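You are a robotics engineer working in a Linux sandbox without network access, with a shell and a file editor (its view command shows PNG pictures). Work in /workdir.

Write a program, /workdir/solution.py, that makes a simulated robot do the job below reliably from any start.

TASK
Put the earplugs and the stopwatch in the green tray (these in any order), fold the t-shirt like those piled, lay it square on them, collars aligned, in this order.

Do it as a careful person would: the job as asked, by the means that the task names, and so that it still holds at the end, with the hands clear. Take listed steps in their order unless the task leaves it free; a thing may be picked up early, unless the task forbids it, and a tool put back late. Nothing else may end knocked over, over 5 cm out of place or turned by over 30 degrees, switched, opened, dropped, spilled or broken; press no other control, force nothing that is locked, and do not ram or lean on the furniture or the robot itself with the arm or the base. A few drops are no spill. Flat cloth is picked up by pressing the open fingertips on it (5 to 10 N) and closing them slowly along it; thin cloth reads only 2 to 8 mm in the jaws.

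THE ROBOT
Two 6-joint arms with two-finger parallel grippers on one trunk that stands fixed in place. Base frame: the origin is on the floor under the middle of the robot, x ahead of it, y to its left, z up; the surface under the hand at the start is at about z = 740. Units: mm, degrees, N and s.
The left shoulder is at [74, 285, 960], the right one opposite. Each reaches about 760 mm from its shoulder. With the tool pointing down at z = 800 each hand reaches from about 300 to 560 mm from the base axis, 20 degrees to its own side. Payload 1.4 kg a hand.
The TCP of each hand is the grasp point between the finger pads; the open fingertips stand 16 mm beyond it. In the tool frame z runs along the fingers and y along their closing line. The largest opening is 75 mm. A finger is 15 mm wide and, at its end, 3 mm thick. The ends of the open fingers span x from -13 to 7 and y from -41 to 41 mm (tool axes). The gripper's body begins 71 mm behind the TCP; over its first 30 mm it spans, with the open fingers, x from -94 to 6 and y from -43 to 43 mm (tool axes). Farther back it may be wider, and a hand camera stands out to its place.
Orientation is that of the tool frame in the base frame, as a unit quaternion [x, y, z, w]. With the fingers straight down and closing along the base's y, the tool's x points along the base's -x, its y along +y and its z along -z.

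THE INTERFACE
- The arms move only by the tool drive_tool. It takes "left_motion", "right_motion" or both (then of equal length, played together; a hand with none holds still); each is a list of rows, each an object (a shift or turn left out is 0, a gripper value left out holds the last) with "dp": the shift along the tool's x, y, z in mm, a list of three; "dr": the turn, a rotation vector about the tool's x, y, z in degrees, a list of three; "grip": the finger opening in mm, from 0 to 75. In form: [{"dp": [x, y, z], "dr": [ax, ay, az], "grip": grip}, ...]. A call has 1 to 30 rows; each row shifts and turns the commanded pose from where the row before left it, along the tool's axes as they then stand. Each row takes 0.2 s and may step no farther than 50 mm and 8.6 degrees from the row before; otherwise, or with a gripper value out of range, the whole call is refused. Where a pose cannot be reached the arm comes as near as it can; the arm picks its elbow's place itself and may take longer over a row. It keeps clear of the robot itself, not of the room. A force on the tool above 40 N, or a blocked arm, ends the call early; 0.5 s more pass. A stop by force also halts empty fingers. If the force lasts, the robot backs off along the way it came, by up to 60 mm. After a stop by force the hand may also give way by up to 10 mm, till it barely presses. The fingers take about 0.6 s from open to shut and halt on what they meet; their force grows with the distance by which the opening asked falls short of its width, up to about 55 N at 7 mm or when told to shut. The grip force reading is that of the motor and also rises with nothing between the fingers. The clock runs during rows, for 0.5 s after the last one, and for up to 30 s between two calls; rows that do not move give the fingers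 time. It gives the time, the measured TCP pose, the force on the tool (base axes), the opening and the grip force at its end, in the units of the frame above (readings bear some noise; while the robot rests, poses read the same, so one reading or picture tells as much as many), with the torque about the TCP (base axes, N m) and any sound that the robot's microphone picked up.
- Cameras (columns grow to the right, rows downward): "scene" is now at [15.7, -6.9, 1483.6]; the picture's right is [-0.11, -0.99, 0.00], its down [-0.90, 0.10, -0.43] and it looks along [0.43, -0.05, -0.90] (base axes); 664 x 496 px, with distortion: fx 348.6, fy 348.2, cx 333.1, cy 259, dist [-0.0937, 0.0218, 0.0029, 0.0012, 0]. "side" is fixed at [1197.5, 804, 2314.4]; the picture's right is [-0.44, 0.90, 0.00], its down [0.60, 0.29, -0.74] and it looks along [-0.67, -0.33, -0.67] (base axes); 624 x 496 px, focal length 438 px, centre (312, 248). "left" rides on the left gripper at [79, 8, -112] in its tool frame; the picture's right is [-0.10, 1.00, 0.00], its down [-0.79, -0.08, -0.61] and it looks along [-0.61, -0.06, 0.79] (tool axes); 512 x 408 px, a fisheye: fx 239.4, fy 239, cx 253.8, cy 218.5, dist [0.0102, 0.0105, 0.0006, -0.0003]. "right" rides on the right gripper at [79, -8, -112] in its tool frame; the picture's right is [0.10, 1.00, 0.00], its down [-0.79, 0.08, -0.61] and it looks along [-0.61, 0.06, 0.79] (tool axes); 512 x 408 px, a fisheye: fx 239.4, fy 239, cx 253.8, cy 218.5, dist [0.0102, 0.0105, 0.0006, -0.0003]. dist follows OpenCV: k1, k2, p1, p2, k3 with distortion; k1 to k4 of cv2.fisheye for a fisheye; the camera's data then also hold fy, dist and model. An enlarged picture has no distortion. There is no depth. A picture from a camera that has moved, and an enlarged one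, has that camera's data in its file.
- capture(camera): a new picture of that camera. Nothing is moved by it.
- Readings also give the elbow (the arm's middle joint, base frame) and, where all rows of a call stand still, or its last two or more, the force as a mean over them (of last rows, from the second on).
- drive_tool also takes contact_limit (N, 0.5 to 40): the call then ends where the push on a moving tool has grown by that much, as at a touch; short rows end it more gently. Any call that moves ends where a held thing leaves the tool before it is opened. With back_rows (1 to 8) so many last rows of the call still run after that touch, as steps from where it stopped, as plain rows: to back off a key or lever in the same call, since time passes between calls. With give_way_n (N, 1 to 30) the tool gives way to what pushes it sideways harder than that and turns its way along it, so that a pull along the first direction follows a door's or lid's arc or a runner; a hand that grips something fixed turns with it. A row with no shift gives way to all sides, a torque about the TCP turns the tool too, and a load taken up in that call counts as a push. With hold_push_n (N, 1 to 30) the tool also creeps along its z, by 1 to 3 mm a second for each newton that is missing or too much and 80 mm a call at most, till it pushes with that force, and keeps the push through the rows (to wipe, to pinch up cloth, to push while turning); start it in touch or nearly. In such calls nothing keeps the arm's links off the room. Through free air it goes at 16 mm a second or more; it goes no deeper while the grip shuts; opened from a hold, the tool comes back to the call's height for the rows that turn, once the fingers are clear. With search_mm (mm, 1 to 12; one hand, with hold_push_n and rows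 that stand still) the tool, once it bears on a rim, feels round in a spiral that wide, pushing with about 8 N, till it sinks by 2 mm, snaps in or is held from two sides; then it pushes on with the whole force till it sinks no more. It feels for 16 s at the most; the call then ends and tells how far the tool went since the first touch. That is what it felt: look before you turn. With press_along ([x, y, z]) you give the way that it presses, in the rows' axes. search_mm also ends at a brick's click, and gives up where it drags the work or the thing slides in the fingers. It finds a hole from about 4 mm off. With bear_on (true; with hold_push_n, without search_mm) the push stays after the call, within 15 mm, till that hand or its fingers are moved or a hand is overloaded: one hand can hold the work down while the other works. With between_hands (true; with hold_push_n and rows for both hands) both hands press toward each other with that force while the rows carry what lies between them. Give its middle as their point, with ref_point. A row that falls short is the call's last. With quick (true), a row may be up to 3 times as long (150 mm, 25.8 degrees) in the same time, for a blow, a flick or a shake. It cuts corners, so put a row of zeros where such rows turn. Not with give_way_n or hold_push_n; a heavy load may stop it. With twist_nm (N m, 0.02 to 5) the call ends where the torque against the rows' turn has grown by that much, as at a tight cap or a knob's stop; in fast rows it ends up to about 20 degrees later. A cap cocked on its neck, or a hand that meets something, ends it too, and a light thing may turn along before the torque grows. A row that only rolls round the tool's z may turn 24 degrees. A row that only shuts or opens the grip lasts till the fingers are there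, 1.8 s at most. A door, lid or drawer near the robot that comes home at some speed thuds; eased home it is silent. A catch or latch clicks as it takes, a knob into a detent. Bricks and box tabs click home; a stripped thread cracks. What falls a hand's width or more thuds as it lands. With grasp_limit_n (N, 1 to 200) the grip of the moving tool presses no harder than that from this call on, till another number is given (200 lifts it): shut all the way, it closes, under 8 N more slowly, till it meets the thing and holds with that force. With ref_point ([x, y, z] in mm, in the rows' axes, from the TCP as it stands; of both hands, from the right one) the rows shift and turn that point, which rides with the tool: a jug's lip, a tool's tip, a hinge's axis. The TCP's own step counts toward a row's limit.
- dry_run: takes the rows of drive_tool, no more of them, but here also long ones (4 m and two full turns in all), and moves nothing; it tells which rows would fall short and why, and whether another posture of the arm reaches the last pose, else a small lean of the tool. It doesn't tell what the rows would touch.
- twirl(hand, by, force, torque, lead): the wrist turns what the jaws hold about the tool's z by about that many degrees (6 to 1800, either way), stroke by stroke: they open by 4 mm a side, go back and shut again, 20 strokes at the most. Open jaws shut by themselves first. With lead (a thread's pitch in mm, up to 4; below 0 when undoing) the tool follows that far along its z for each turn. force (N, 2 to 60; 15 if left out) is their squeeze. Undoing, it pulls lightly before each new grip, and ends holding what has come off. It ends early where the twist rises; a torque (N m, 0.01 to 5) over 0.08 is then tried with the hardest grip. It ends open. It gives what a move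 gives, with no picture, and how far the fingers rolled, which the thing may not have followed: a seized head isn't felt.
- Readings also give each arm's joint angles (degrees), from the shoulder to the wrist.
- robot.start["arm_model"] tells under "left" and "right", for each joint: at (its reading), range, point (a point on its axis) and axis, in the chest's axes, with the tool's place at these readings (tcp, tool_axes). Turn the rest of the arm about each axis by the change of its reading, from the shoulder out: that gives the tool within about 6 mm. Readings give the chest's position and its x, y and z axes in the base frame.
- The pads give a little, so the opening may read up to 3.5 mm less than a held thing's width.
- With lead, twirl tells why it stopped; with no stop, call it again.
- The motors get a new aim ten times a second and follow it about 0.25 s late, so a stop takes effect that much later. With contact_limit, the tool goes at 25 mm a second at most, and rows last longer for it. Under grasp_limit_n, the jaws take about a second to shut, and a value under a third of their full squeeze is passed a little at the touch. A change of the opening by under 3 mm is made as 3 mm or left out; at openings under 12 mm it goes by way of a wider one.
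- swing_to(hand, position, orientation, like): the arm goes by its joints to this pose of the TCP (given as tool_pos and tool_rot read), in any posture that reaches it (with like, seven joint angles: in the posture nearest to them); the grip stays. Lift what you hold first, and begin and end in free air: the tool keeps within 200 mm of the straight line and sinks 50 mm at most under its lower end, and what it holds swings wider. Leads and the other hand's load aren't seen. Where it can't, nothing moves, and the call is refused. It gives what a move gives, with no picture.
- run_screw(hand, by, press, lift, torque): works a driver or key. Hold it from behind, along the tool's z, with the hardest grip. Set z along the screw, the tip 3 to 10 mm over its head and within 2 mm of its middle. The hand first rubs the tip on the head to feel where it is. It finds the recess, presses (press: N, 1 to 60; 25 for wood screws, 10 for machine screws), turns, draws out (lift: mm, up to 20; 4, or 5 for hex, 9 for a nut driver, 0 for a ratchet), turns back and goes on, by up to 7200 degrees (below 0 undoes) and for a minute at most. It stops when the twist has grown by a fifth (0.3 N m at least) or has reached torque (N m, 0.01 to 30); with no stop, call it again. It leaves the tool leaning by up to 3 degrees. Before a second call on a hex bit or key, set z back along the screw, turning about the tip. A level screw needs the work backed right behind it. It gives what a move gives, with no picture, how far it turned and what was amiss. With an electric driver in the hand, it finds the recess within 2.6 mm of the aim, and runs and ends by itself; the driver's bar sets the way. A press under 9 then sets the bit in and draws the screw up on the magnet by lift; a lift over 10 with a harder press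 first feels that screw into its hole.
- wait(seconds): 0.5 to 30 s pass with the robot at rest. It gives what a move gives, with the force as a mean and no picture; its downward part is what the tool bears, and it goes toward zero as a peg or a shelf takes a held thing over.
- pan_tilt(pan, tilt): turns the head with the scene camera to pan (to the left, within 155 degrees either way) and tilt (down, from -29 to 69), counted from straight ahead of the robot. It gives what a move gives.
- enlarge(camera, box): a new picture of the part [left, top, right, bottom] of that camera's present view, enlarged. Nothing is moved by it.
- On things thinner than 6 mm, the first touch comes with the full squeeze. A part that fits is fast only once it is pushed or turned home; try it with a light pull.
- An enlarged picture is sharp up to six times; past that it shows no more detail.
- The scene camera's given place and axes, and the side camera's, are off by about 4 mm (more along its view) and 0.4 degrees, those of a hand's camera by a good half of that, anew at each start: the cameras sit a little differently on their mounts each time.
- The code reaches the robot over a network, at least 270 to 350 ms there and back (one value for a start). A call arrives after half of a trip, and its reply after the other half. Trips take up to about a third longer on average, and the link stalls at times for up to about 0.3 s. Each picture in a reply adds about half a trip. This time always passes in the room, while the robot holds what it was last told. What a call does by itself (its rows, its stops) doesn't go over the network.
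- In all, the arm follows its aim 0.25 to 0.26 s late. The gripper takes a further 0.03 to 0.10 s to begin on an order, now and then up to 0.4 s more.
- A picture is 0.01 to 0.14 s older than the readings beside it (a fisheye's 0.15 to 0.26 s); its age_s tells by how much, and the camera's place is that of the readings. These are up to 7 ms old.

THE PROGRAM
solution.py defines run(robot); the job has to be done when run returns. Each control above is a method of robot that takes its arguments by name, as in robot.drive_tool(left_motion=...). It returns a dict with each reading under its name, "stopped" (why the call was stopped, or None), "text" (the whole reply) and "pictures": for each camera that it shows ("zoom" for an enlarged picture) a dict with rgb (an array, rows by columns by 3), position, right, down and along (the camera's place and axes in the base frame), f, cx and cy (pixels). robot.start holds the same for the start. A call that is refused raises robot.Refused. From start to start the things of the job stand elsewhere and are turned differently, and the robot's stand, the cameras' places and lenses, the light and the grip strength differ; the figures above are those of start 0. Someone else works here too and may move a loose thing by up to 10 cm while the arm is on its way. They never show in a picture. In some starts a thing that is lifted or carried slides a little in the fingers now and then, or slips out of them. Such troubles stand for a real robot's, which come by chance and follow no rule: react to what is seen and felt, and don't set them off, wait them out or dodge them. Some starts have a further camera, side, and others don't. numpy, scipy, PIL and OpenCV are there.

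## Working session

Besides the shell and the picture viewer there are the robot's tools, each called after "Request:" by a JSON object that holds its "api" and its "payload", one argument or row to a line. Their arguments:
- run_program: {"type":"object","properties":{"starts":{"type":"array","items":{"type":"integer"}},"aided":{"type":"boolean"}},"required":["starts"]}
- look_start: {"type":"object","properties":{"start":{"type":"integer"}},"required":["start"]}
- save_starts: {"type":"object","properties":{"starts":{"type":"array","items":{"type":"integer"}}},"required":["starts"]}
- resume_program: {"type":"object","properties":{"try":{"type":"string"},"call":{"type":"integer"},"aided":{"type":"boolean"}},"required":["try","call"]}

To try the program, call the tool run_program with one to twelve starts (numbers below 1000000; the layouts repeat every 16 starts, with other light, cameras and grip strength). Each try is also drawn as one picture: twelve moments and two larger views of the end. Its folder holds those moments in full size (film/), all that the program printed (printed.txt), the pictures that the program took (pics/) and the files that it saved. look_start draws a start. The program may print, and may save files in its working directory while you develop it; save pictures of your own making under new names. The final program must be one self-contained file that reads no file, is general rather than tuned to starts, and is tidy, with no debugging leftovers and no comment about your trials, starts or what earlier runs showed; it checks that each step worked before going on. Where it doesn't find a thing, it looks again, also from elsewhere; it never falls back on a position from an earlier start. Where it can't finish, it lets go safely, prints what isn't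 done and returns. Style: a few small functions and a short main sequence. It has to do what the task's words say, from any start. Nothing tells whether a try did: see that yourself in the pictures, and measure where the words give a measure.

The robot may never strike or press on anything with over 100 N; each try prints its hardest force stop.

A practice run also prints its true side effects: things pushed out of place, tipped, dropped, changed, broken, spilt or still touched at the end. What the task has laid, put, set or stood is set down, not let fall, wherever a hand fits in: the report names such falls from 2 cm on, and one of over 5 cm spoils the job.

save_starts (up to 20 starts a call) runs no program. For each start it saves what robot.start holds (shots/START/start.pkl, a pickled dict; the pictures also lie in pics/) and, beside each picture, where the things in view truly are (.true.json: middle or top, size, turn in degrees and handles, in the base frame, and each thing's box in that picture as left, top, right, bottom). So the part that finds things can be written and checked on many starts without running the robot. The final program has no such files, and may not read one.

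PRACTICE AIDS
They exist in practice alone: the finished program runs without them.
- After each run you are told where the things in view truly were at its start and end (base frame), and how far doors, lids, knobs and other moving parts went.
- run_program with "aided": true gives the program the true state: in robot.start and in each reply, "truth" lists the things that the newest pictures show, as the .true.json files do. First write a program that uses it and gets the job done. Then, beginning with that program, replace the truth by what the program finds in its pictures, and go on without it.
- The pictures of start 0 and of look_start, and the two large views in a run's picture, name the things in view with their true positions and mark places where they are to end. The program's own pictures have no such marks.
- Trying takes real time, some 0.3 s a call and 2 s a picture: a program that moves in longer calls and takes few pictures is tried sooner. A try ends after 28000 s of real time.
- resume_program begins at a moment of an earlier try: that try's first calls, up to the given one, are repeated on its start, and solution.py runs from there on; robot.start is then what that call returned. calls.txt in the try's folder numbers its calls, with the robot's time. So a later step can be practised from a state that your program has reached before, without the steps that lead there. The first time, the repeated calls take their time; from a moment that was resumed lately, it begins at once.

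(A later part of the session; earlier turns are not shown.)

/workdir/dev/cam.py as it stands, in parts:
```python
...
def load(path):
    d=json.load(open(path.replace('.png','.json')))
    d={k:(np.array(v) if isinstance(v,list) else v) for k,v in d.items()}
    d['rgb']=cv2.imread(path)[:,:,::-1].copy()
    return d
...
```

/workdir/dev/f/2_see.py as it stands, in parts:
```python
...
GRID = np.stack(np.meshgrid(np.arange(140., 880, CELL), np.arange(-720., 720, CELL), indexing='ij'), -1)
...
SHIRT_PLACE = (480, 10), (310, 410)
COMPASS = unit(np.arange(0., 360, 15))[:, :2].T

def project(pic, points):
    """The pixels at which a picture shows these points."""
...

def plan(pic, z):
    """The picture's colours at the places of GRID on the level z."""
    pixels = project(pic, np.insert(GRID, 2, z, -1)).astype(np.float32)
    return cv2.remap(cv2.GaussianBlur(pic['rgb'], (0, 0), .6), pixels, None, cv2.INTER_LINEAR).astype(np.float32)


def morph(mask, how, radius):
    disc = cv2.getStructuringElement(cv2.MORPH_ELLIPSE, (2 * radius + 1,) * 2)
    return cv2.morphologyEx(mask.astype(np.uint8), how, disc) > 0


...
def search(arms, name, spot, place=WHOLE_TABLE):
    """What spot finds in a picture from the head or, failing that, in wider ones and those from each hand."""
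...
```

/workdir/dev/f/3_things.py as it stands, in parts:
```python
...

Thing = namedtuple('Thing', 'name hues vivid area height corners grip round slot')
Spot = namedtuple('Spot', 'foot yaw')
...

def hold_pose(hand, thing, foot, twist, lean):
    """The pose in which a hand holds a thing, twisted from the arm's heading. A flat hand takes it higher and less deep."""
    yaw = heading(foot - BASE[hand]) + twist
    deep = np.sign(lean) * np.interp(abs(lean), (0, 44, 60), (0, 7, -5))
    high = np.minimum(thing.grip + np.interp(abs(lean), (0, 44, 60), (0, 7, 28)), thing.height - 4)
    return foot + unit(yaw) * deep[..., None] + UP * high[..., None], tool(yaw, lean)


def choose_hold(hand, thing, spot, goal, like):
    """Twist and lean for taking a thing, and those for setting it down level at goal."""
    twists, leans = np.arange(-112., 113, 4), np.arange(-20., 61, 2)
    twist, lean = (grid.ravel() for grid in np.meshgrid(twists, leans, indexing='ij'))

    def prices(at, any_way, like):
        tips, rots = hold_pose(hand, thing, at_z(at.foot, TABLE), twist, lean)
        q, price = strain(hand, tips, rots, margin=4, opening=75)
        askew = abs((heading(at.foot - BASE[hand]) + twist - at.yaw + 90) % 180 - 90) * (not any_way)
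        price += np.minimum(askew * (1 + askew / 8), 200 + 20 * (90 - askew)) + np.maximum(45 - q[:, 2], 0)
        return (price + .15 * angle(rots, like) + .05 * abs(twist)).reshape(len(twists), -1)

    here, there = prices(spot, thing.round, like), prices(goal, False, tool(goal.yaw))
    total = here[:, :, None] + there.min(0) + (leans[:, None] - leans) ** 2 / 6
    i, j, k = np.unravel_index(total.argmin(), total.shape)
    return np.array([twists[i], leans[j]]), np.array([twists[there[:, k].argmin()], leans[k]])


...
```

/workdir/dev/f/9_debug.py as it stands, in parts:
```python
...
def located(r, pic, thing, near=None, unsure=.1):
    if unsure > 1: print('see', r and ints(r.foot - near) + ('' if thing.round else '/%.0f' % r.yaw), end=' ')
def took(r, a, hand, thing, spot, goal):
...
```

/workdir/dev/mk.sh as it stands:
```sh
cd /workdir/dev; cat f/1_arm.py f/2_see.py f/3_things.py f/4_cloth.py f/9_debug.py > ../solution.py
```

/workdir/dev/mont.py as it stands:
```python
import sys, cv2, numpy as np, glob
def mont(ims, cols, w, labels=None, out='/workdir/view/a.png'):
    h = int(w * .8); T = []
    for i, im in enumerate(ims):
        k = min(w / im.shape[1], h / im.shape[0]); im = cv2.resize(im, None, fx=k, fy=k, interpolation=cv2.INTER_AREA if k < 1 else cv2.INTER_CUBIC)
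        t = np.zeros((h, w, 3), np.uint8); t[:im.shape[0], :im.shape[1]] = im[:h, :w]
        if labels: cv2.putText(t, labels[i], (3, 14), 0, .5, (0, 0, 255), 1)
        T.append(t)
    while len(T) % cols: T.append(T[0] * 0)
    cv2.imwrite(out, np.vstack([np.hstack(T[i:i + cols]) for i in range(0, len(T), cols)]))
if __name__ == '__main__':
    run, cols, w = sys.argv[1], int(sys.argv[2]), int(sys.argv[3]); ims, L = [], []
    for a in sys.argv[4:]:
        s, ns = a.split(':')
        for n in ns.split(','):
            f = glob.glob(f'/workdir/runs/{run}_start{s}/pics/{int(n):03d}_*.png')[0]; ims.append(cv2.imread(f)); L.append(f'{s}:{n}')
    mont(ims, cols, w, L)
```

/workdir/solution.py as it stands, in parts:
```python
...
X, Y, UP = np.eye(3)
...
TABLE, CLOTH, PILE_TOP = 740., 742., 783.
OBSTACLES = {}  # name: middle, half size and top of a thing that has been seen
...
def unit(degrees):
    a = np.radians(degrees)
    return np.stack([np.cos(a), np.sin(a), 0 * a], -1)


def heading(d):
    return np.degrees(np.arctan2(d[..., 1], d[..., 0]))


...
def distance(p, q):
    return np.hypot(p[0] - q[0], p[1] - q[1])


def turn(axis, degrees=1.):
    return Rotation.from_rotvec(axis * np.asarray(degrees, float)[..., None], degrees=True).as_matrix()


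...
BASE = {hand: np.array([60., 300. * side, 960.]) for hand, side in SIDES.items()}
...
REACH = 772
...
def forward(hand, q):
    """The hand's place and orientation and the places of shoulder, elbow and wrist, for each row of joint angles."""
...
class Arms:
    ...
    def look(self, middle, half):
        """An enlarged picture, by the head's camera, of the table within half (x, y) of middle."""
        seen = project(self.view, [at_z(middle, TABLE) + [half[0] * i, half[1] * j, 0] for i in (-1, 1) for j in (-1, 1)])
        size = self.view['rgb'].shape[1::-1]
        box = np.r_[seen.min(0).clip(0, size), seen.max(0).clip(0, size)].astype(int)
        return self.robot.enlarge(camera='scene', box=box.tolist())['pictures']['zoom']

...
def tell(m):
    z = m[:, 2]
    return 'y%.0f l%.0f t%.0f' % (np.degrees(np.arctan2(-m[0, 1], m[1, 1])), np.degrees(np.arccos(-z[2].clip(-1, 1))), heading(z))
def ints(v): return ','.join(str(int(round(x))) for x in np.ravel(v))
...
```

View /workdir/view/a.png

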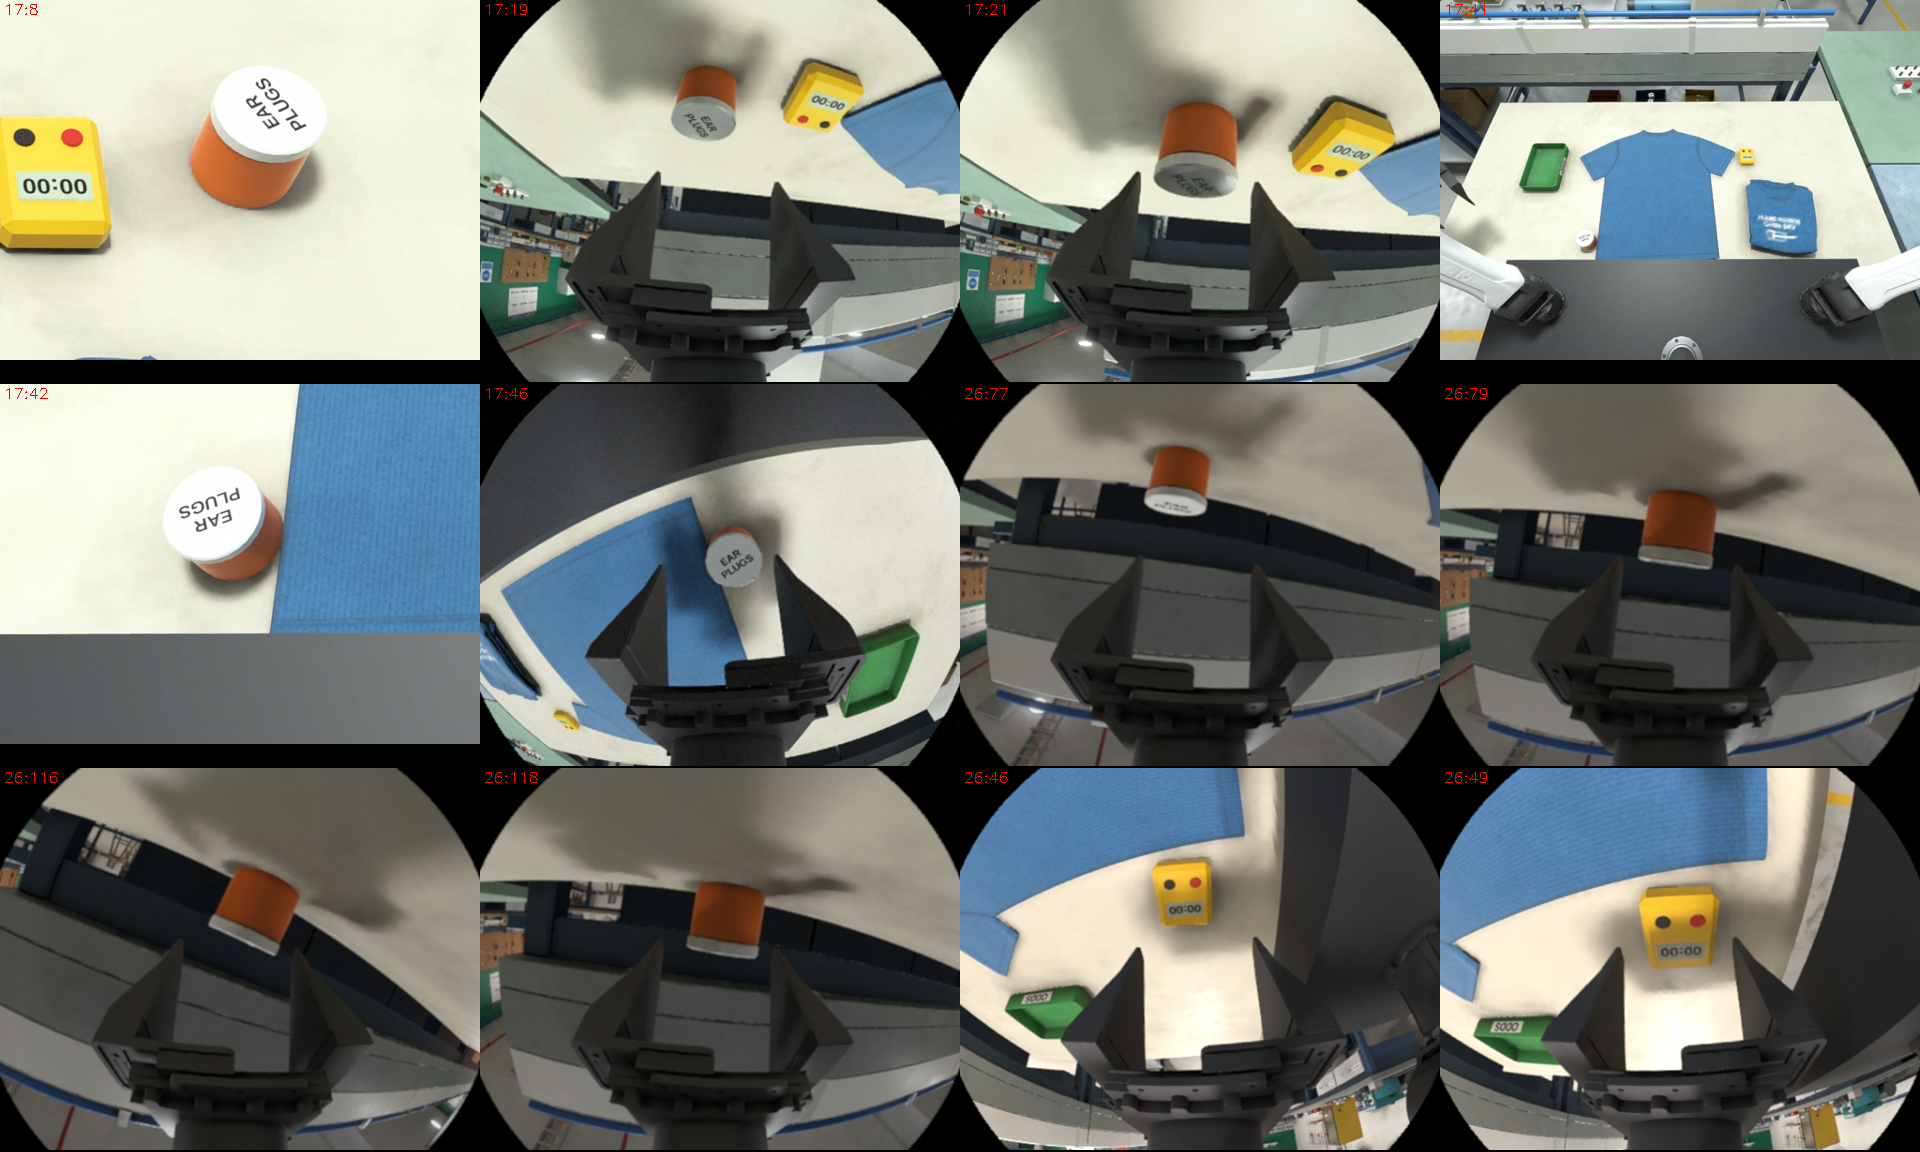

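```bash
cd /workdir/dev; cat > lg.py <<'E'
import sys, json, importlib.util, numpy as np
sp = importlib.util.spec_from_file_location('sol', '/workdir/solution.py'); m = importlib.util.module_from_spec(sp); sp.loader.exec_module(m)
run, s, t0, t1 = sys.argv[1], sys.argv[2], float(sys.argv[3]), float(sys.argv[4])
for e in json.load(open(f'/workdir/runs/{run}_start{s}/log.json')):
    if t0 <= e['t'] <= t1:
        a, ra, _ = m.forward(e['h'], np.array(e['aim'])); p, r, _ = m.forward(e['h'], np.array(e['q']))
        print('%5.1f' % e['t'], e['tag'][:22].ljust(22), e['h'][0], 'aim', m.ints(a), 'at', m.ints(p), m.tell(r[0]), 'q', m.ints(e['q']), 'F', m.ints(e['F']), 'gap', e['gap'], e['grip'])
E
python lg.py 020 26 100 175 | head -32; echo; python lg.py 020 27 120 218 | grep -v travel | head -36;  python lg.py 020 23 0 35
```

```text
104.8 travel<take            r aim 740,-207,825 at 733,-206,831 y9 l55 t9 q 8,62,45,18,1,-1 F -7,-1,1 gap 74.8 0.1
107.8 settle<take            r aim 761,-230,773 at 761,-225,785 y6 l55 t6 q 6,74,31,19,0,0 F -9,-1,2 gap 74.8 0.0
110.2 settle<take            r aim 761,-231,789 at 750,-226,762 y6 l54 t6 q 6,74,36,15,0,0 F 8,1,-2 gap 74.8 0.0
111.8 settle<take            r aim 755,-233,761 at 752,-228,763 y6 l54 t6 q 6,74,35,16,0,0 F -5,-2,1 gap 74.8 0.1
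116.2 take<stow              r aim 755,-233,761 at 752,-229,764 y6 l54 t6 q 6,74,35,17,0,-1 F -3,0,1 gap 0.0 22.8
117.9 withdraw<stow          r aim 752,-229,764 at 752,-228,764 y6 l54 t6 q 6,74,35,17,0,-1 F -1,0,0 gap 63.8 0.0
120.1 withdraw<stow          r aim 753,-228,867 at 749,-228,837 y6 l53 t6 q 6,67,32,28,0,-1 F -1,0,-1 gap 63.8 0.0
125.1 travel<park            r aim 220,-620,930 at 222,-624,925 y-61 l1 t-157 q -63,30,62,88,-1,-2 F 2,-3,0 gap 63.8 0.1
135.1 travel<take            r aim 756,-206,825 at 751,-201,833 y9 l55 t9 q 8,67,34,24,1,-1 F -8,-1,1 gap 74.7 0.0
138.0 settle<take            r aim 784,-229,780 at 781,-225,789 y6 l58 t6 q 6,80,20,21,0,0 F -6,0,1 gap 74.7 0.1
140.4 settle<take            r aim 770,-231,786 at 766,-227,765 y6 l54 t6 q 6,80,24,22,0,0 F 9,1,-2 gap 74.7 0.0
141.9 settle<take            r aim 765,-222,759 at 766,-224,765 y6 l54 t6 q 6,80,23,22,0,0 F -7,-1,2 gap 74.7 0.1
146.2 take<stow              r aim 765,-222,759 at 766,-224,766 y6 l54 t6 q 6,80,23,22,0,1 F -6,-1,0 gap 0.0 38.6
147.8 withdraw<stow          r aim 766,-224,766 at 766,-224,766 y6 l54 t6 q 6,80,23,23,0,1 F 0,0,0 gap 63.8 0.2
149.8 withdraw<stow          r aim 763,-224,855 at 768,-225,846 y5 l58 t5 q 6,70,28,24,-1,0 F 8,0,-1 gap 63.8 0.1
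154.8 travel<park            r aim 220,-620,930 at 220,-625,924 y-60 l1 t-157 q -63,30,62,88,-1,-3 F 2,-4,1 gap 63.8 0.0
164.6 travel<take            r aim 774,-205,825 at 769,-203,835 y8 l59 t9 q 8,71,30,20,1,0 F -7,-2,2 gap 74.7 0.1
167.4 settle<take            r aim 801,-230,786 at 797,-225,790 y15 l63 t6 q 7,83,19,15,0,-19 F -7,0,1 gap 74.7 0.1
170.4 settle<take            r aim 798,-229,810 at 793,-229,785 y6 l63 t6 q 6,82,21,14,0,-2 F 9,2,-3 gap 74.7 0.0
174.0 settle<take            r aim 803,-220,774 at 802,-220,781 y32 l65 t5 q 10,86,20,9,-4,-49 F -8,-2,3 gap 74.7 0.1

120.4 bring<stow             r aim 298,305,779 at 303,303,786 y68 l45 t68 q 68,64,45,26,0,0 F -4,-7,0 gap 49.3 31.0
121.6 settle<set_down        r aim 305,313,784 at 306,306,787 y68 l46 t68 q 68,65,44,26,0,0 F -2,-5,1 gap 49.3 31.4
123.1 settle<set_down        r aim 301,303,750 at 304,304,765 y68 l46 t68 q 68,66,45,23,0,0 F 1,1,1 gap 49.3 31.0
125.5 set_down<stow          r aim 292,293,716 at 302,304,748 y68 l46 t69 q 68,68,45,21,0,0 F 0,0,4 gap 49.3 30.8
127.1 withdraw<stow          r aim 302,304,748 at 305,304,748 y68 l46 t68 q 68,68,45,21,0,0 F 0,-1,1 gap 65.5 0.1
129.4 withdraw<stow          r aim 306,305,867 at 307,301,837 y68 l45 t68 q 68,60,40,35,0,0 F 0,-1,-1 gap 65.5 0.0
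147.1 settle<take            l aim 293,317,762 at 296,311,766 y70 l26 t71 q -8,9,133,32,26,-76 F 0,-1,1 gap 75.1 0.0
149.2 settle<take            l aim 291,314,746 at 296,313,751 y70 l26 t72 q -7,13,134,28,25,-76 F 0,-1,2 gap 75.1 0.1
150.6 settle<take            l aim 296,312,742 at 296,312,742 y70 l26 t71 q -7,15,134,25,25,-76 F 0,-1,4 gap 75.1 0.1
152.2 withdraw<stow          l aim 296,312,742 at 296,312,743 y70 l26 t71 q -7,15,134,25,25,-76 F 0,-1,1 gap 75.1 0.0
154.5 withdraw<stow          l aim 299,312,858 at 300,312,852 y70 l26 t69 q -7,-6,123,56,25,-76 F 0,0,-1 gap 75.1 0.1
166.3 settle<take            l aim 290,311,763 at 293,310,766 y65 l26 t68 q -8,8,134,31,25,-71 F 0,1,1 gap 75.1 0.1
168.8 settle<take            l aim 310,315,755 at 300,311,754 y70 l26 t69 q -7,12,134,27,25,-76 F -2,0,1 gap 75.1 0.0
170.2 settle<take            l aim 293,317,736 at 298,312,742 y70 l26 t71 q -7,15,134,25,26,-76 F 1,-2,12 gap 74.8 0.2
173.4 take<stow              l aim 293,317,736 at 294,314,742 y70 l26 t73 q -7,15,134,26,26,-76 F -1,-2,12 gap 49.6 26.9
176.5 bring<stow             l aim 367,345,781 at 367,345,781 y57 l26 t57 q 2,15,121,29,21,-53 F 0,0,0 gap 12.8 0.0
178.5 withdraw<stow          l aim 367,345,781 at 367,344,781 y57 l26 t57 q 2,15,121,29,21,-52 F -1,0,0 gap 64.1 0.0
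180.4 withdraw<stow          l aim 370,345,859 at 369,345,851 y57 l26 t56 q 2,5,114,46,21,-53 F 0,0,-2 gap 64.1 0.0
191.4 settle<take            l aim 324,319,763 at 327,319,768 y71 l26 t72 q -5,14,126,34,26,-75 F 1,0,1 gap 75.1 0.1
193.6 settle<take            l aim 325,319,748 at 331,319,754 y71 l26 t71 q -5,17,126,30,25,-74 F 0,-1,1 gap 75.1 0.1
194.8 settle<take            l aim 326,319,734 at 329,320,742 y71 l26 t73 q -5,20,126,27,25,-74 F 0,-2,8 gap 75.1 0.1
198.0 take<stow              l aim 326,319,734 at 326,321,742 y71 l26 t73 q -5,20,127,28,25,-74 F -1,-4,10 gap 49.3 31.6
202.4 bring<stow             l aim 598,467,801 at 599,466,807 y2 l25 t1 q 18,59,41,56,-7,15 F -8,-3,-1 gap 49.3 31.5
204.2 settle<set_down        l aim 600,473,815 at 596,468,802 y1 l25 t1 q 19,58,43,55,-8,16 F 5,1,-1 gap 49.3 31.6
206.1 settle<set_down        l aim 592,476,750 at 596,471,763 y2 l26 t3 q 19,61,47,47,-7,15 F -1,-1,1 gap 49.3 31.4
208.5 set_down<stow          l aim 580,467,718 at 591,469,746 y2 l25 t1 q 19,62,48,46,-8,15 F -2,-1,5 gap 49.3 31.1
210.1 withdraw<stow          l aim 591,469,746 at 593,470,747 y2 l25 t1 q 19,62,48,46,-8,15 F -1,-1,1 gap 65.5 0.1
212.4 withdraw<stow          l aim 594,470,865 at 594,469,842 y2 l25 t0 q 19,57,36,64,-8,15 F -1,-1,-2 gap 65.5 0.0
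 18.0 travel<take            r aim 551,-387,825 at 548,-384,834 y-9 l13 t-8 q -10,51,46,69,0,-1 F -6,1,0 gap 74.9 0.0
 20.8 travel<take            r aim 592,-409,825 at 588,-405,833 y-11 l20 t-10 q -11,56,38,66,1,-1 F -6,2,0 gap 74.9 0.1
 24.0 settle<take            r aim 578,-412,744 at 584,-408,760 y-12 l18 t-11 q -12,62,44,56,0,0 F -2,0,1 gap 74.9 0.1
 26.7 settle<take            r aim 579,-407,749 at 579,-407,749 y-12 l18 t-11 q -12,62,47,54,0,0 F 0,-1,4 gap 74.9 0.1
 28.2 settle<take            r aim 572,-416,720 at 579,-409,747 y-12 l18 t-11 q -12,62,47,54,0,0 F -1,1,6 gap 74.9 0.0
 31.5 take<stow              r aim 572,-416,720 at 581,-403,746 y-12 l18 t-6 q -12,62,47,53,2,0 F 2,2,10 gap 46.0 31.2
```

```bash
cd /workdir/dev; python - <<'E'
p='f/3_things.py'; s=open(p).read()
a=s.index("Thing = namedtuple"); b=s.index("def hold_pose")
new='''Thing = namedtuple('Thing', 'name hues vivid height body lid grip slot')  # only the round jar has a lid
Spot = namedtuple('Spot', 'foot yaw')


def block(*levels):
    """Corners of a block from its half length, half width, height and chamfer at several levels."""
    return np.array([(i * (x - a), j * (y - b), z) for x, y, z, cut in levels
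                     for a, b in ((cut, 0), (0, cut)) for i in (1, -1) for j in (1, -1)], float)


def drum(radius, *levels):
    return np.concatenate([unit(np.arange(0., 360, 10)) * radius + UP * z for z in levels])


EARPLUGS = Thing('earplugs', (8, 31), .45, 44, drum(23.5, 0, 36), drum(24.5, 36, 44), grip=18, slot=-43)
STOPWATCH = Thing('stopwatch', (34, 64), .5, 20, block((33, 25, 3, 3), (33, 25, 17, 3), (30, 22, 20, 3)), None, 6, 34)
TRAY = Thing('green tray', (90, 160), .3, 35, block((88, 58, 0, 7), (90, 60, 35, 7)), None, 0, 0)
TRAY_FLOOR, TRAY_INSIDE = 4, (80, 50)


def fit(pic, thing, border, start, unsure):
    """Fits a thing's shape to the pixels on the border of its patch. Its level may be off by about unsure (mm)."""
    def outside(shape, p):
        return (border @ COMPASS - (project(pic, shape @ turn(UP, p[3]).T + p[:3]) @ COMPASS).max(0)).max(1)

    def misfit(p):
        off = outside(thing.body, p) if thing.lid is None else np.maximum(outside(thing.body, p), -outside(thing.lid, p))
        return np.r_[off + p[4], [(p[2] - TABLE) / unsure, p[4] / .3] * 4]

    if thing.lid is None:
        starts = [[*start, TABLE, yaw, 0] for yaw in (0, 45, 90, 135)]
    else:
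        starts = [[*(start + unit(heading(start - pic['position'][:2]))[:2] * back), TABLE, 0, 0] for back in (0, 15, 30)]
    best = min((least_squares(misfit, p, loss='soft_l1', max_nfev=30) for p in starts), key=lambda result: result.cost)
    return Spot(best.x[:3], (best.x[3] + 90) % 180 - 90), np.mean(abs(best.fun) < 2 + np.ptp(border) / 200)


def locate(pic, thing, near=None, unsure=.1):
    """The spot of a thing in a picture: the largest patch within reach that has its colour and shape."""
    rgb = cv2.GaussianBlur(pic['rgb'], (0, 0), .7).astype(np.float32)
    hue, vivid, light = np.moveaxis(cv2.cvtColor(rgb, cv2.COLOR_RGB2HSV), -1, 0)
    mask = (hue > thing.hues[0]) & (hue < thing.hues[1]) & (vivid > thing.vivid) & (light > 30)
    labels = cv2.connectedComponents(morph(mask, cv2.MORPH_CLOSE, 1).astype(np.uint8))[1].astype(np.float32)
    seen = cv2.remap(labels, grid_pixels(pic, TABLE + thing.height / 3), None, cv2.INTER_NEAREST).astype(int)
    for label in np.argsort(-np.bincount(seen.ravel())[1:])[:6] + 1:
        points = GRID[seen == label]
        if len(points) < 30 or np.ptp(points @ COMPASS, axis=0).max() < .6 * np.ptp(thing.body):
            continue
        border = np.concatenate(cv2.findContours((labels == label).astype(np.uint8), cv2.RETR_EXTERNAL, cv2.CHAIN_APPROX_NONE)[0])[:, 0]
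        spot, match = fit(pic, thing, border[::1 + len(border) // 120], points.mean(0), unsure)
        reached = min(distance(spot.foot, base) for base in BASE.values()) < REACH
        if DEBUG is not None: DEBUG.append((spot, match, border))
        if match > .7 and reached and (near is None or distance(spot.foot, near) < 140):
            return spot
    return None
DEBUG = None

def find(arms, thing):
    """Where a thing stands, from a look at the table and a closer one; it is noted as an obstacle."""
    rough = search(arms, thing.name, lambda pic: locate(pic, thing))
    spot = locate(arms.look(rough.foot, (thing.body.max() + 60,) * 2), thing, rough.foot) or rough
    half = (thing.body @ turn(UP, spot.yaw).T).max(0)[:2] + 5 if thing is TRAY else (45, 45)
    OBSTACLES[thing.name] = spot.foot, half, TABLE + thing.height + 4
    return spot


'''
s=s[:a]+new+s[b:]
s=s.replace("prices(spot, thing.round, like)","prices(spot, thing is EARPLUGS, like)")
open(p,'w').write(s)
p='f/2_see.py'; s=open(p).read()
s=s.replace("COMPASS = unit(np.arange(0., 360, 15))","COMPASS = unit(np.arange(0., 360, 3))")
s=s.replace('''def plan(pic, z):
    """The picture's colours at the places of GRID on the level z."""
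    pixels = project(pic, np.insert(GRID, 2, z, -1)).astype(np.float32)
    return cv2.remap(cv2.GaussianBlur(pic['rgb'], (0, 0), .6), pixels, None, cv2.INTER_LINEAR).astype(np.float32)
''','''def grid_pixels(pic, z):
    return project(pic, np.insert(GRID, 2, z, -1)).astype(np.float32)


def plan(pic, z):
    """The picture's colours at the places of GRID on the level z."""
    return cv2.remap(cv2.GaussianBlur(pic['rgb'], (0, 0), .6), grid_pixels(pic, z), None, cv2.INTER_LINEAR).astype(np.float32)
''')
open(p,'w').write(s)
p='f/9_debug.py'; s=open(p).read()
s=s.replace("'' if thing.round else","'' if thing is EARPLUGS else")
open(p,'w').write(s)
E
sh mk.sh
cat > ov.py <<'E'
"""overlay fits: ov.py RUN thing cols size s:n,n ..."""
import sys, importlib.util, numpy as np, cv2, glob, time
from cam import load
from mont import mont
sp = importlib.util.spec_from_file_location('sol', '/workdir/solution.py'); m = importlib.util.module_from_spec(sp); sp.loader.exec_module(m)
def show(f, thing):
    pic = load(f); m.DEBUG = []; t = time.time(); hand = 'zoom' not in f
    r = m.locate.__closure__ and None
    r = m.locate(pic, thing, np.zeros(3) if False else None, .999 if not hand else 0.9999 * 1) if False else LOC(pic, thing, None, 5 if hand else .1)
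    im = pic['rgb'][:, :, ::-1].copy(); txt = 'None'
    if m.DEBUG:
        spot, match, border = m.DEBUG[-1] if r else m.DEBUG[0]
        c = m.project(pic, spot.foot + m.UP * thing.height / 2); R = max(30, np.ptp(m.project(pic, thing.body + spot.foot), axis=0).max() * .9); k = 200 / R
        im = cv2.warpAffine(im, np.array([[k, 0, 250 - k * c[0]], [0, k, 200 - k * c[1]]]), (500, 400), flags=cv2.INTER_CUBIC)
        T = lambda p: ((p - c) * k + [250, 200]).astype(np.int32)
        for b in T(border): cv2.circle(im, tuple(map(int, b)), 1, (255, 0, 0), -1)
        for sh in (thing.body, thing.lid):
            if sh is not None: cv2.polylines(im, [cv2.convexHull(T(m.project(pic, sh @ m.turn(m.UP, spot.yaw).T + spot.foot)))], True, (0, 255, 0), 1)
        txt = ('' if r else 'NO ') + m.ints(spot.foot) + ' %.0f %.2f' % (spot.yaw, match)
    return im, txt, r, time.time() - t
LOC = [c.cell_contents for c in m.locate.__closure__ if callable(c.cell_contents) and getattr(c.cell_contents, '__name__', '') == 'locate'][0]
if __name__ == '__main__':
    run, thing, cols, w = sys.argv[1], getattr(m, sys.argv[2]), int(sys.argv[3]), int(sys.argv[4]); ims, L = [], []
    for a in sys.argv[5:]:
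        s, ns = a.split(':')
        for n in ns.split(','):
            im, txt, r, t = show(glob.glob(f'/workdir/runs/{run}_start{s}/pics/{int(n):03d}_*.png')[0], thing); ims.append(im); L.append(f'{s}:{n} {txt}')
    print(t); mont(ims, cols, w, L)
E
for s in 16 18 20 21 23 28 29 30 31; do echo -n "$s: "; ls ../runs/020_start$s/pics | grep -E '(left|right).png' | grep -v ^000 | sed 's/.png//;s/_left/l/;s/_right/r/' | tr '\n' ' '; echo; done
python ov.py 020 EARPLUGS 4 420 17:7,8,19,21,41,42,46 26:77,79,96,98,118
```

```text
16: 019r 021r 044l 046l 053l 074r 076r 097l 103l 114l 118l 121r 125r 
18: 019r 021r 045l 047l 054l 075r 077r 100l 102l 108l 
20: 019r 021r 045l 057l 069l 081l 093l 
21: 019r 022r 045l 047l 050l 056l 078r 080r 103l 105l 111l 
23: 019r 021r 024r 048l 060l 072l 084l 096l 
28: 019r 021r 044l 046l 053l 074r 076r 098l 110l 122l 133l 145l 
29: 019r 021r 045l 047l 054l 075r 077r 098l 102l 106r 110r 
30: 019r 021r 024r 047l 051l 055r 059r 
31: 019r 021r 046l 049l 055l 077r 079r 103l 105l 119l 121l 127l 
0.5149648189544678
```

View /workdir/view/a.png

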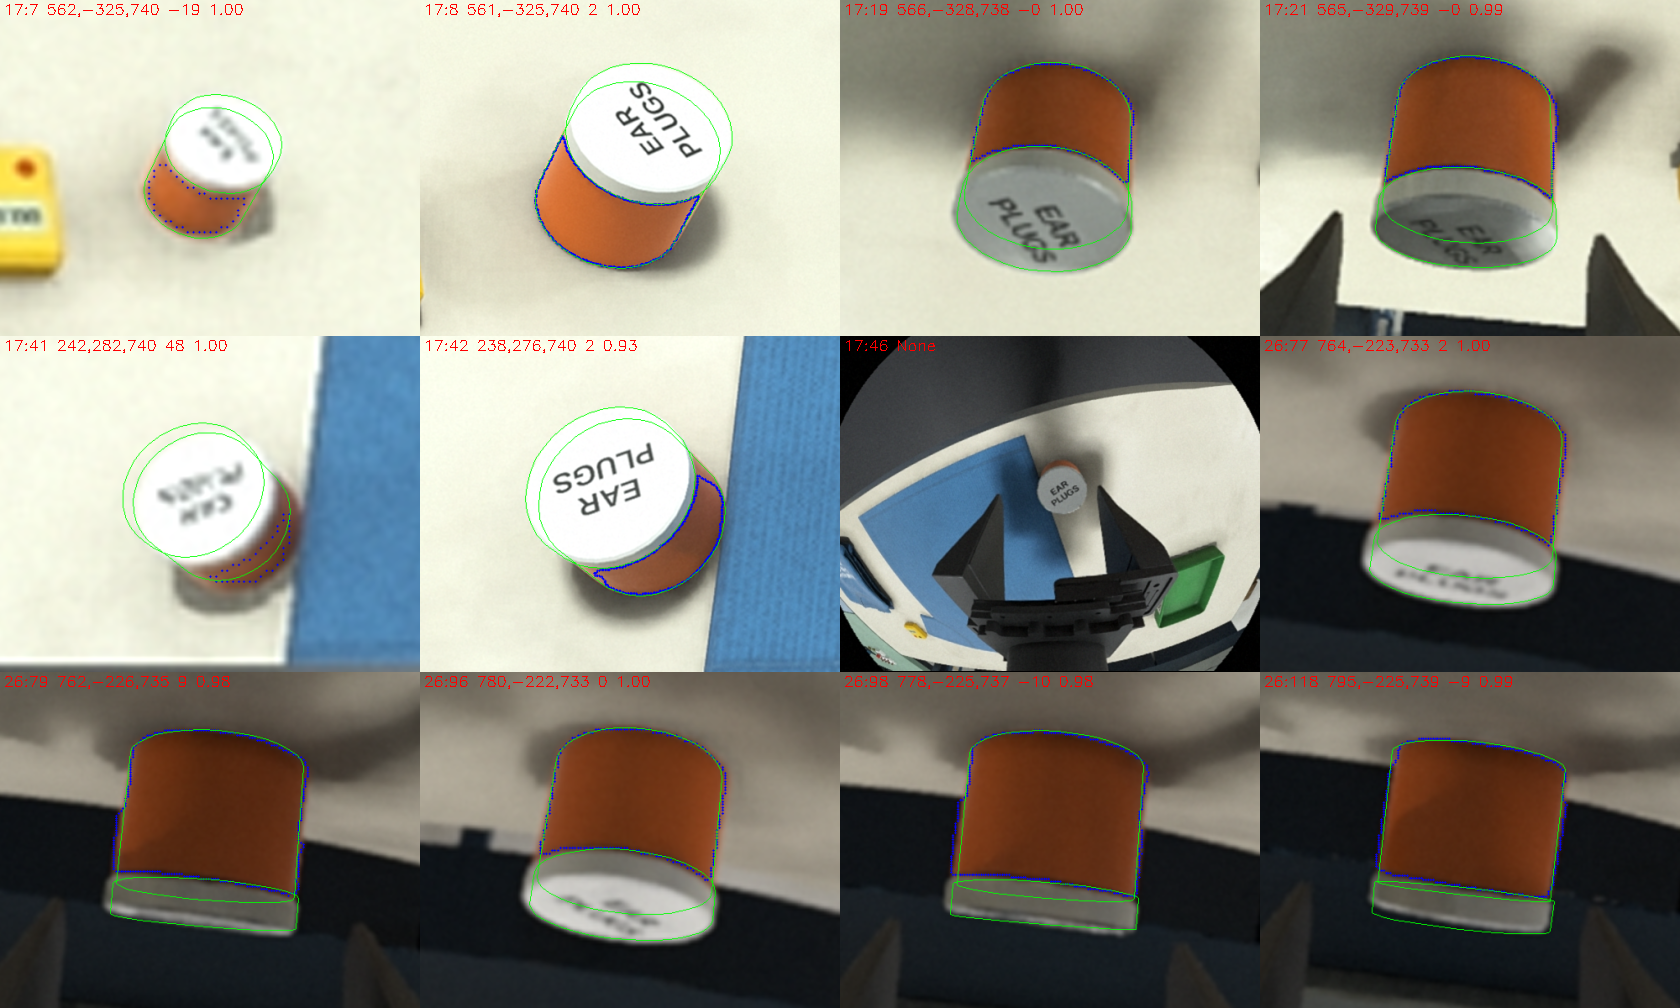

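```bash
cd /workdir/dev; python - <<'E'
import cv2, numpy as np, glob
from mont import mont
ims=[];L=[]
for s,n in [(17,46),(16,97),(20,45),(23,48),(28,98),(18,100),(18,102),(31,103),(21,45),(21,47),(31,105),(16,103)]:
    im=cv2.imread(glob.glob(f'/workdir/runs/020_start{s}/pics/{n:03d}_*.png')[0])
    c=im[60:240,150:375]
    hsv=cv2.cvtColor(cv2.GaussianBlur(c,(0,0),.7).astype(np.float32),cv2.COLOR_BGR2HSV)
    k=(hsv[...,0]>5)&(hsv[...,0]<33)
    print(s,n,[(int((k&(hsv[...,1]>t)).sum())) for t in (.25,.3,.35,.4,.45,.5)], np.median(hsv[k&(hsv[...,1]>.35)],0))
    ims.append(c);L.append(f'{s}:{n}')
mont(ims,4,420,L)
E
```

```text
17 46 [374, 324, 280, 232, 182, 126] [20.625      0.4917078 94.       ]
16 97 [37, 37, 37, 37, 37, 37] [ 22.058825    0.7861635 169.       ]
20 45 [435, 371, 321, 271, 225, 180] [ 21.25        0.5182482 128.       ]
23 48 [519, 473, 431, 389, 351, 301] [ 20.425531    0.5877193 100.       ]
28 98 [477, 423, 379, 337, 290, 238] [ 20.307692     0.54744524 117.        ]
18 100 [856, 781, 729, 681, 634, 582] [ 20.232557    0.6759259 115.       ]
18 102 [1699, 1617, 1543, 1475, 1413, 1344] [ 20.79208      0.75757575 113.        ]
31 103 [748, 635, 554, 489, 432, 365] [ 20.625        0.56557375 117.5       ]
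21 45 [964, 914, 869, 836, 789, 742] [20.506329    0.71428573 85.        ]
21 47 [1925, 1836, 1782, 1727, 1680, 1624] [21.492538    0.81666666 85.        ]
31 105 [1585, 1374, 1275, 1188, 1111, 1034] [ 20.186916     0.66346157 126.        ]
16 103 [722, 692, 657, 595, 472, 96] [31.428572    0.47191012 92.        ]
```

View /workdir/view/a.png

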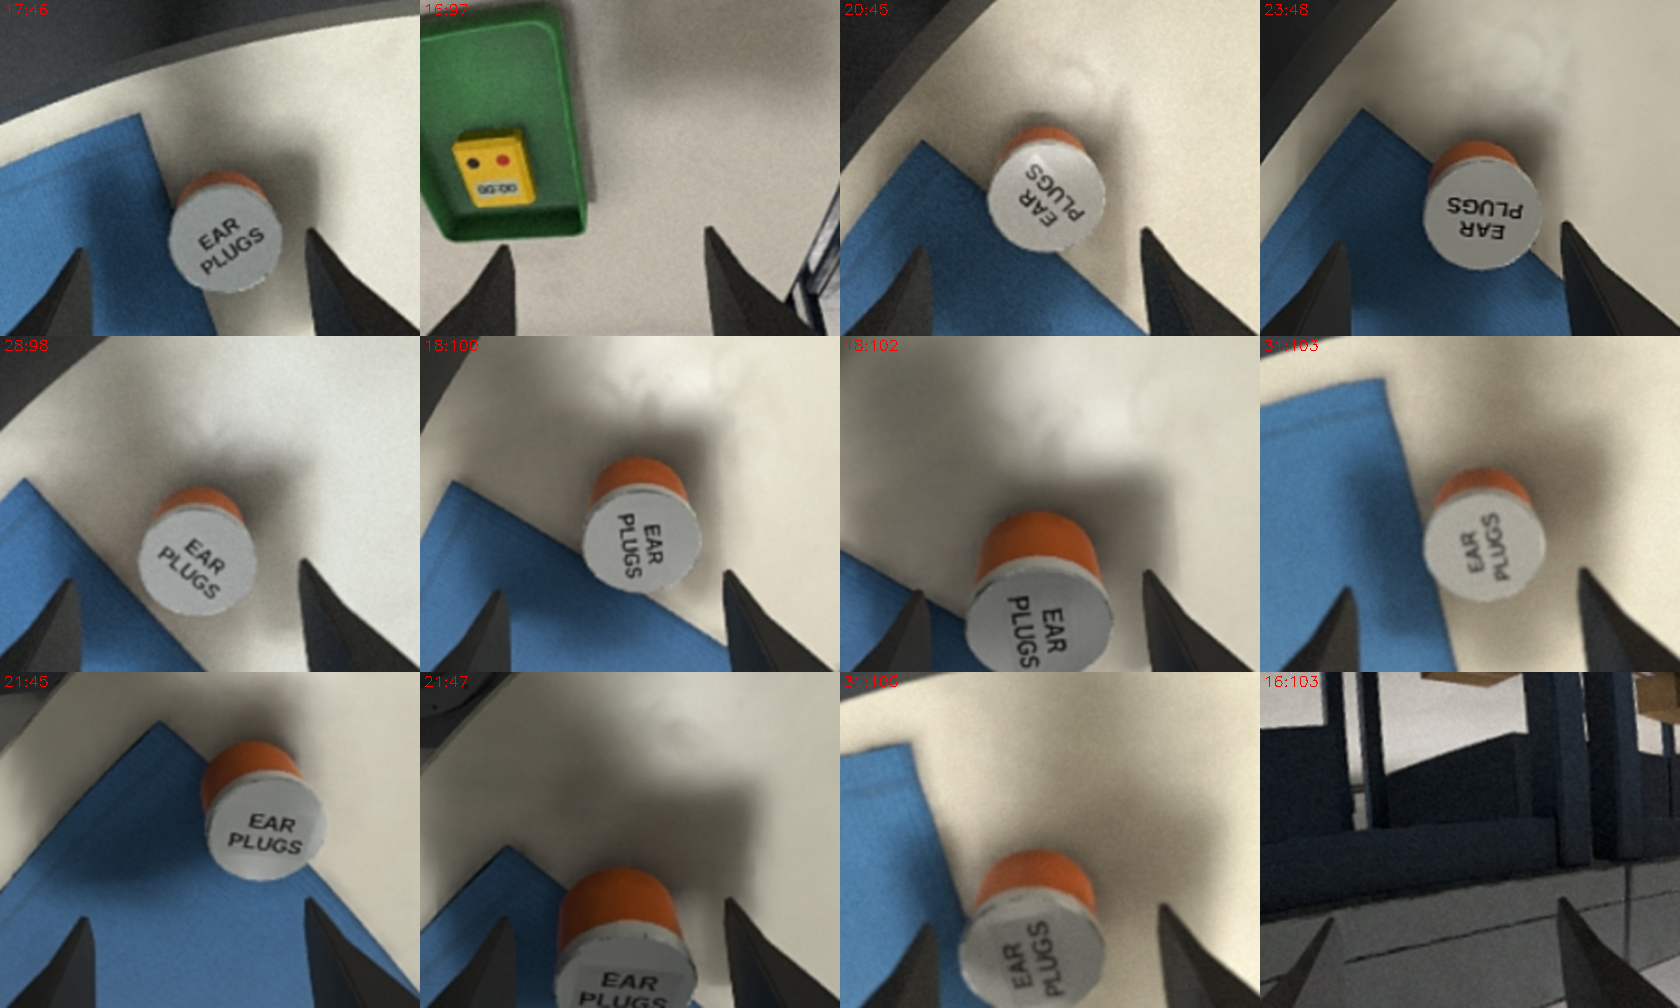

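```bash
cd /workdir/dev; python - <<'E'
p='f/3_things.py'; s=open(p).read()
s=s.replace("(8, 31), .45, 44","(8, 30), .4, 44").replace("len(points) < 30 or np.ptp(points @ COMPASS, axis=0).max() < .6 * np.ptp(thing.body)","len(points) < 25 or np.ptp(points @ COMPASS, axis=0).max() < .5 * np.ptp(thing.body)")
open(p,'w').write(s)
E
sh mk.sh; python ov.py 020 EARPLUGS 5 380 17:46 20:45 23:48,19,21,24 28:98,74,76 18:100,102 31:103,105 21:45,47,19,22 30:19,21,24
```

```text
0.3866279125213623
```

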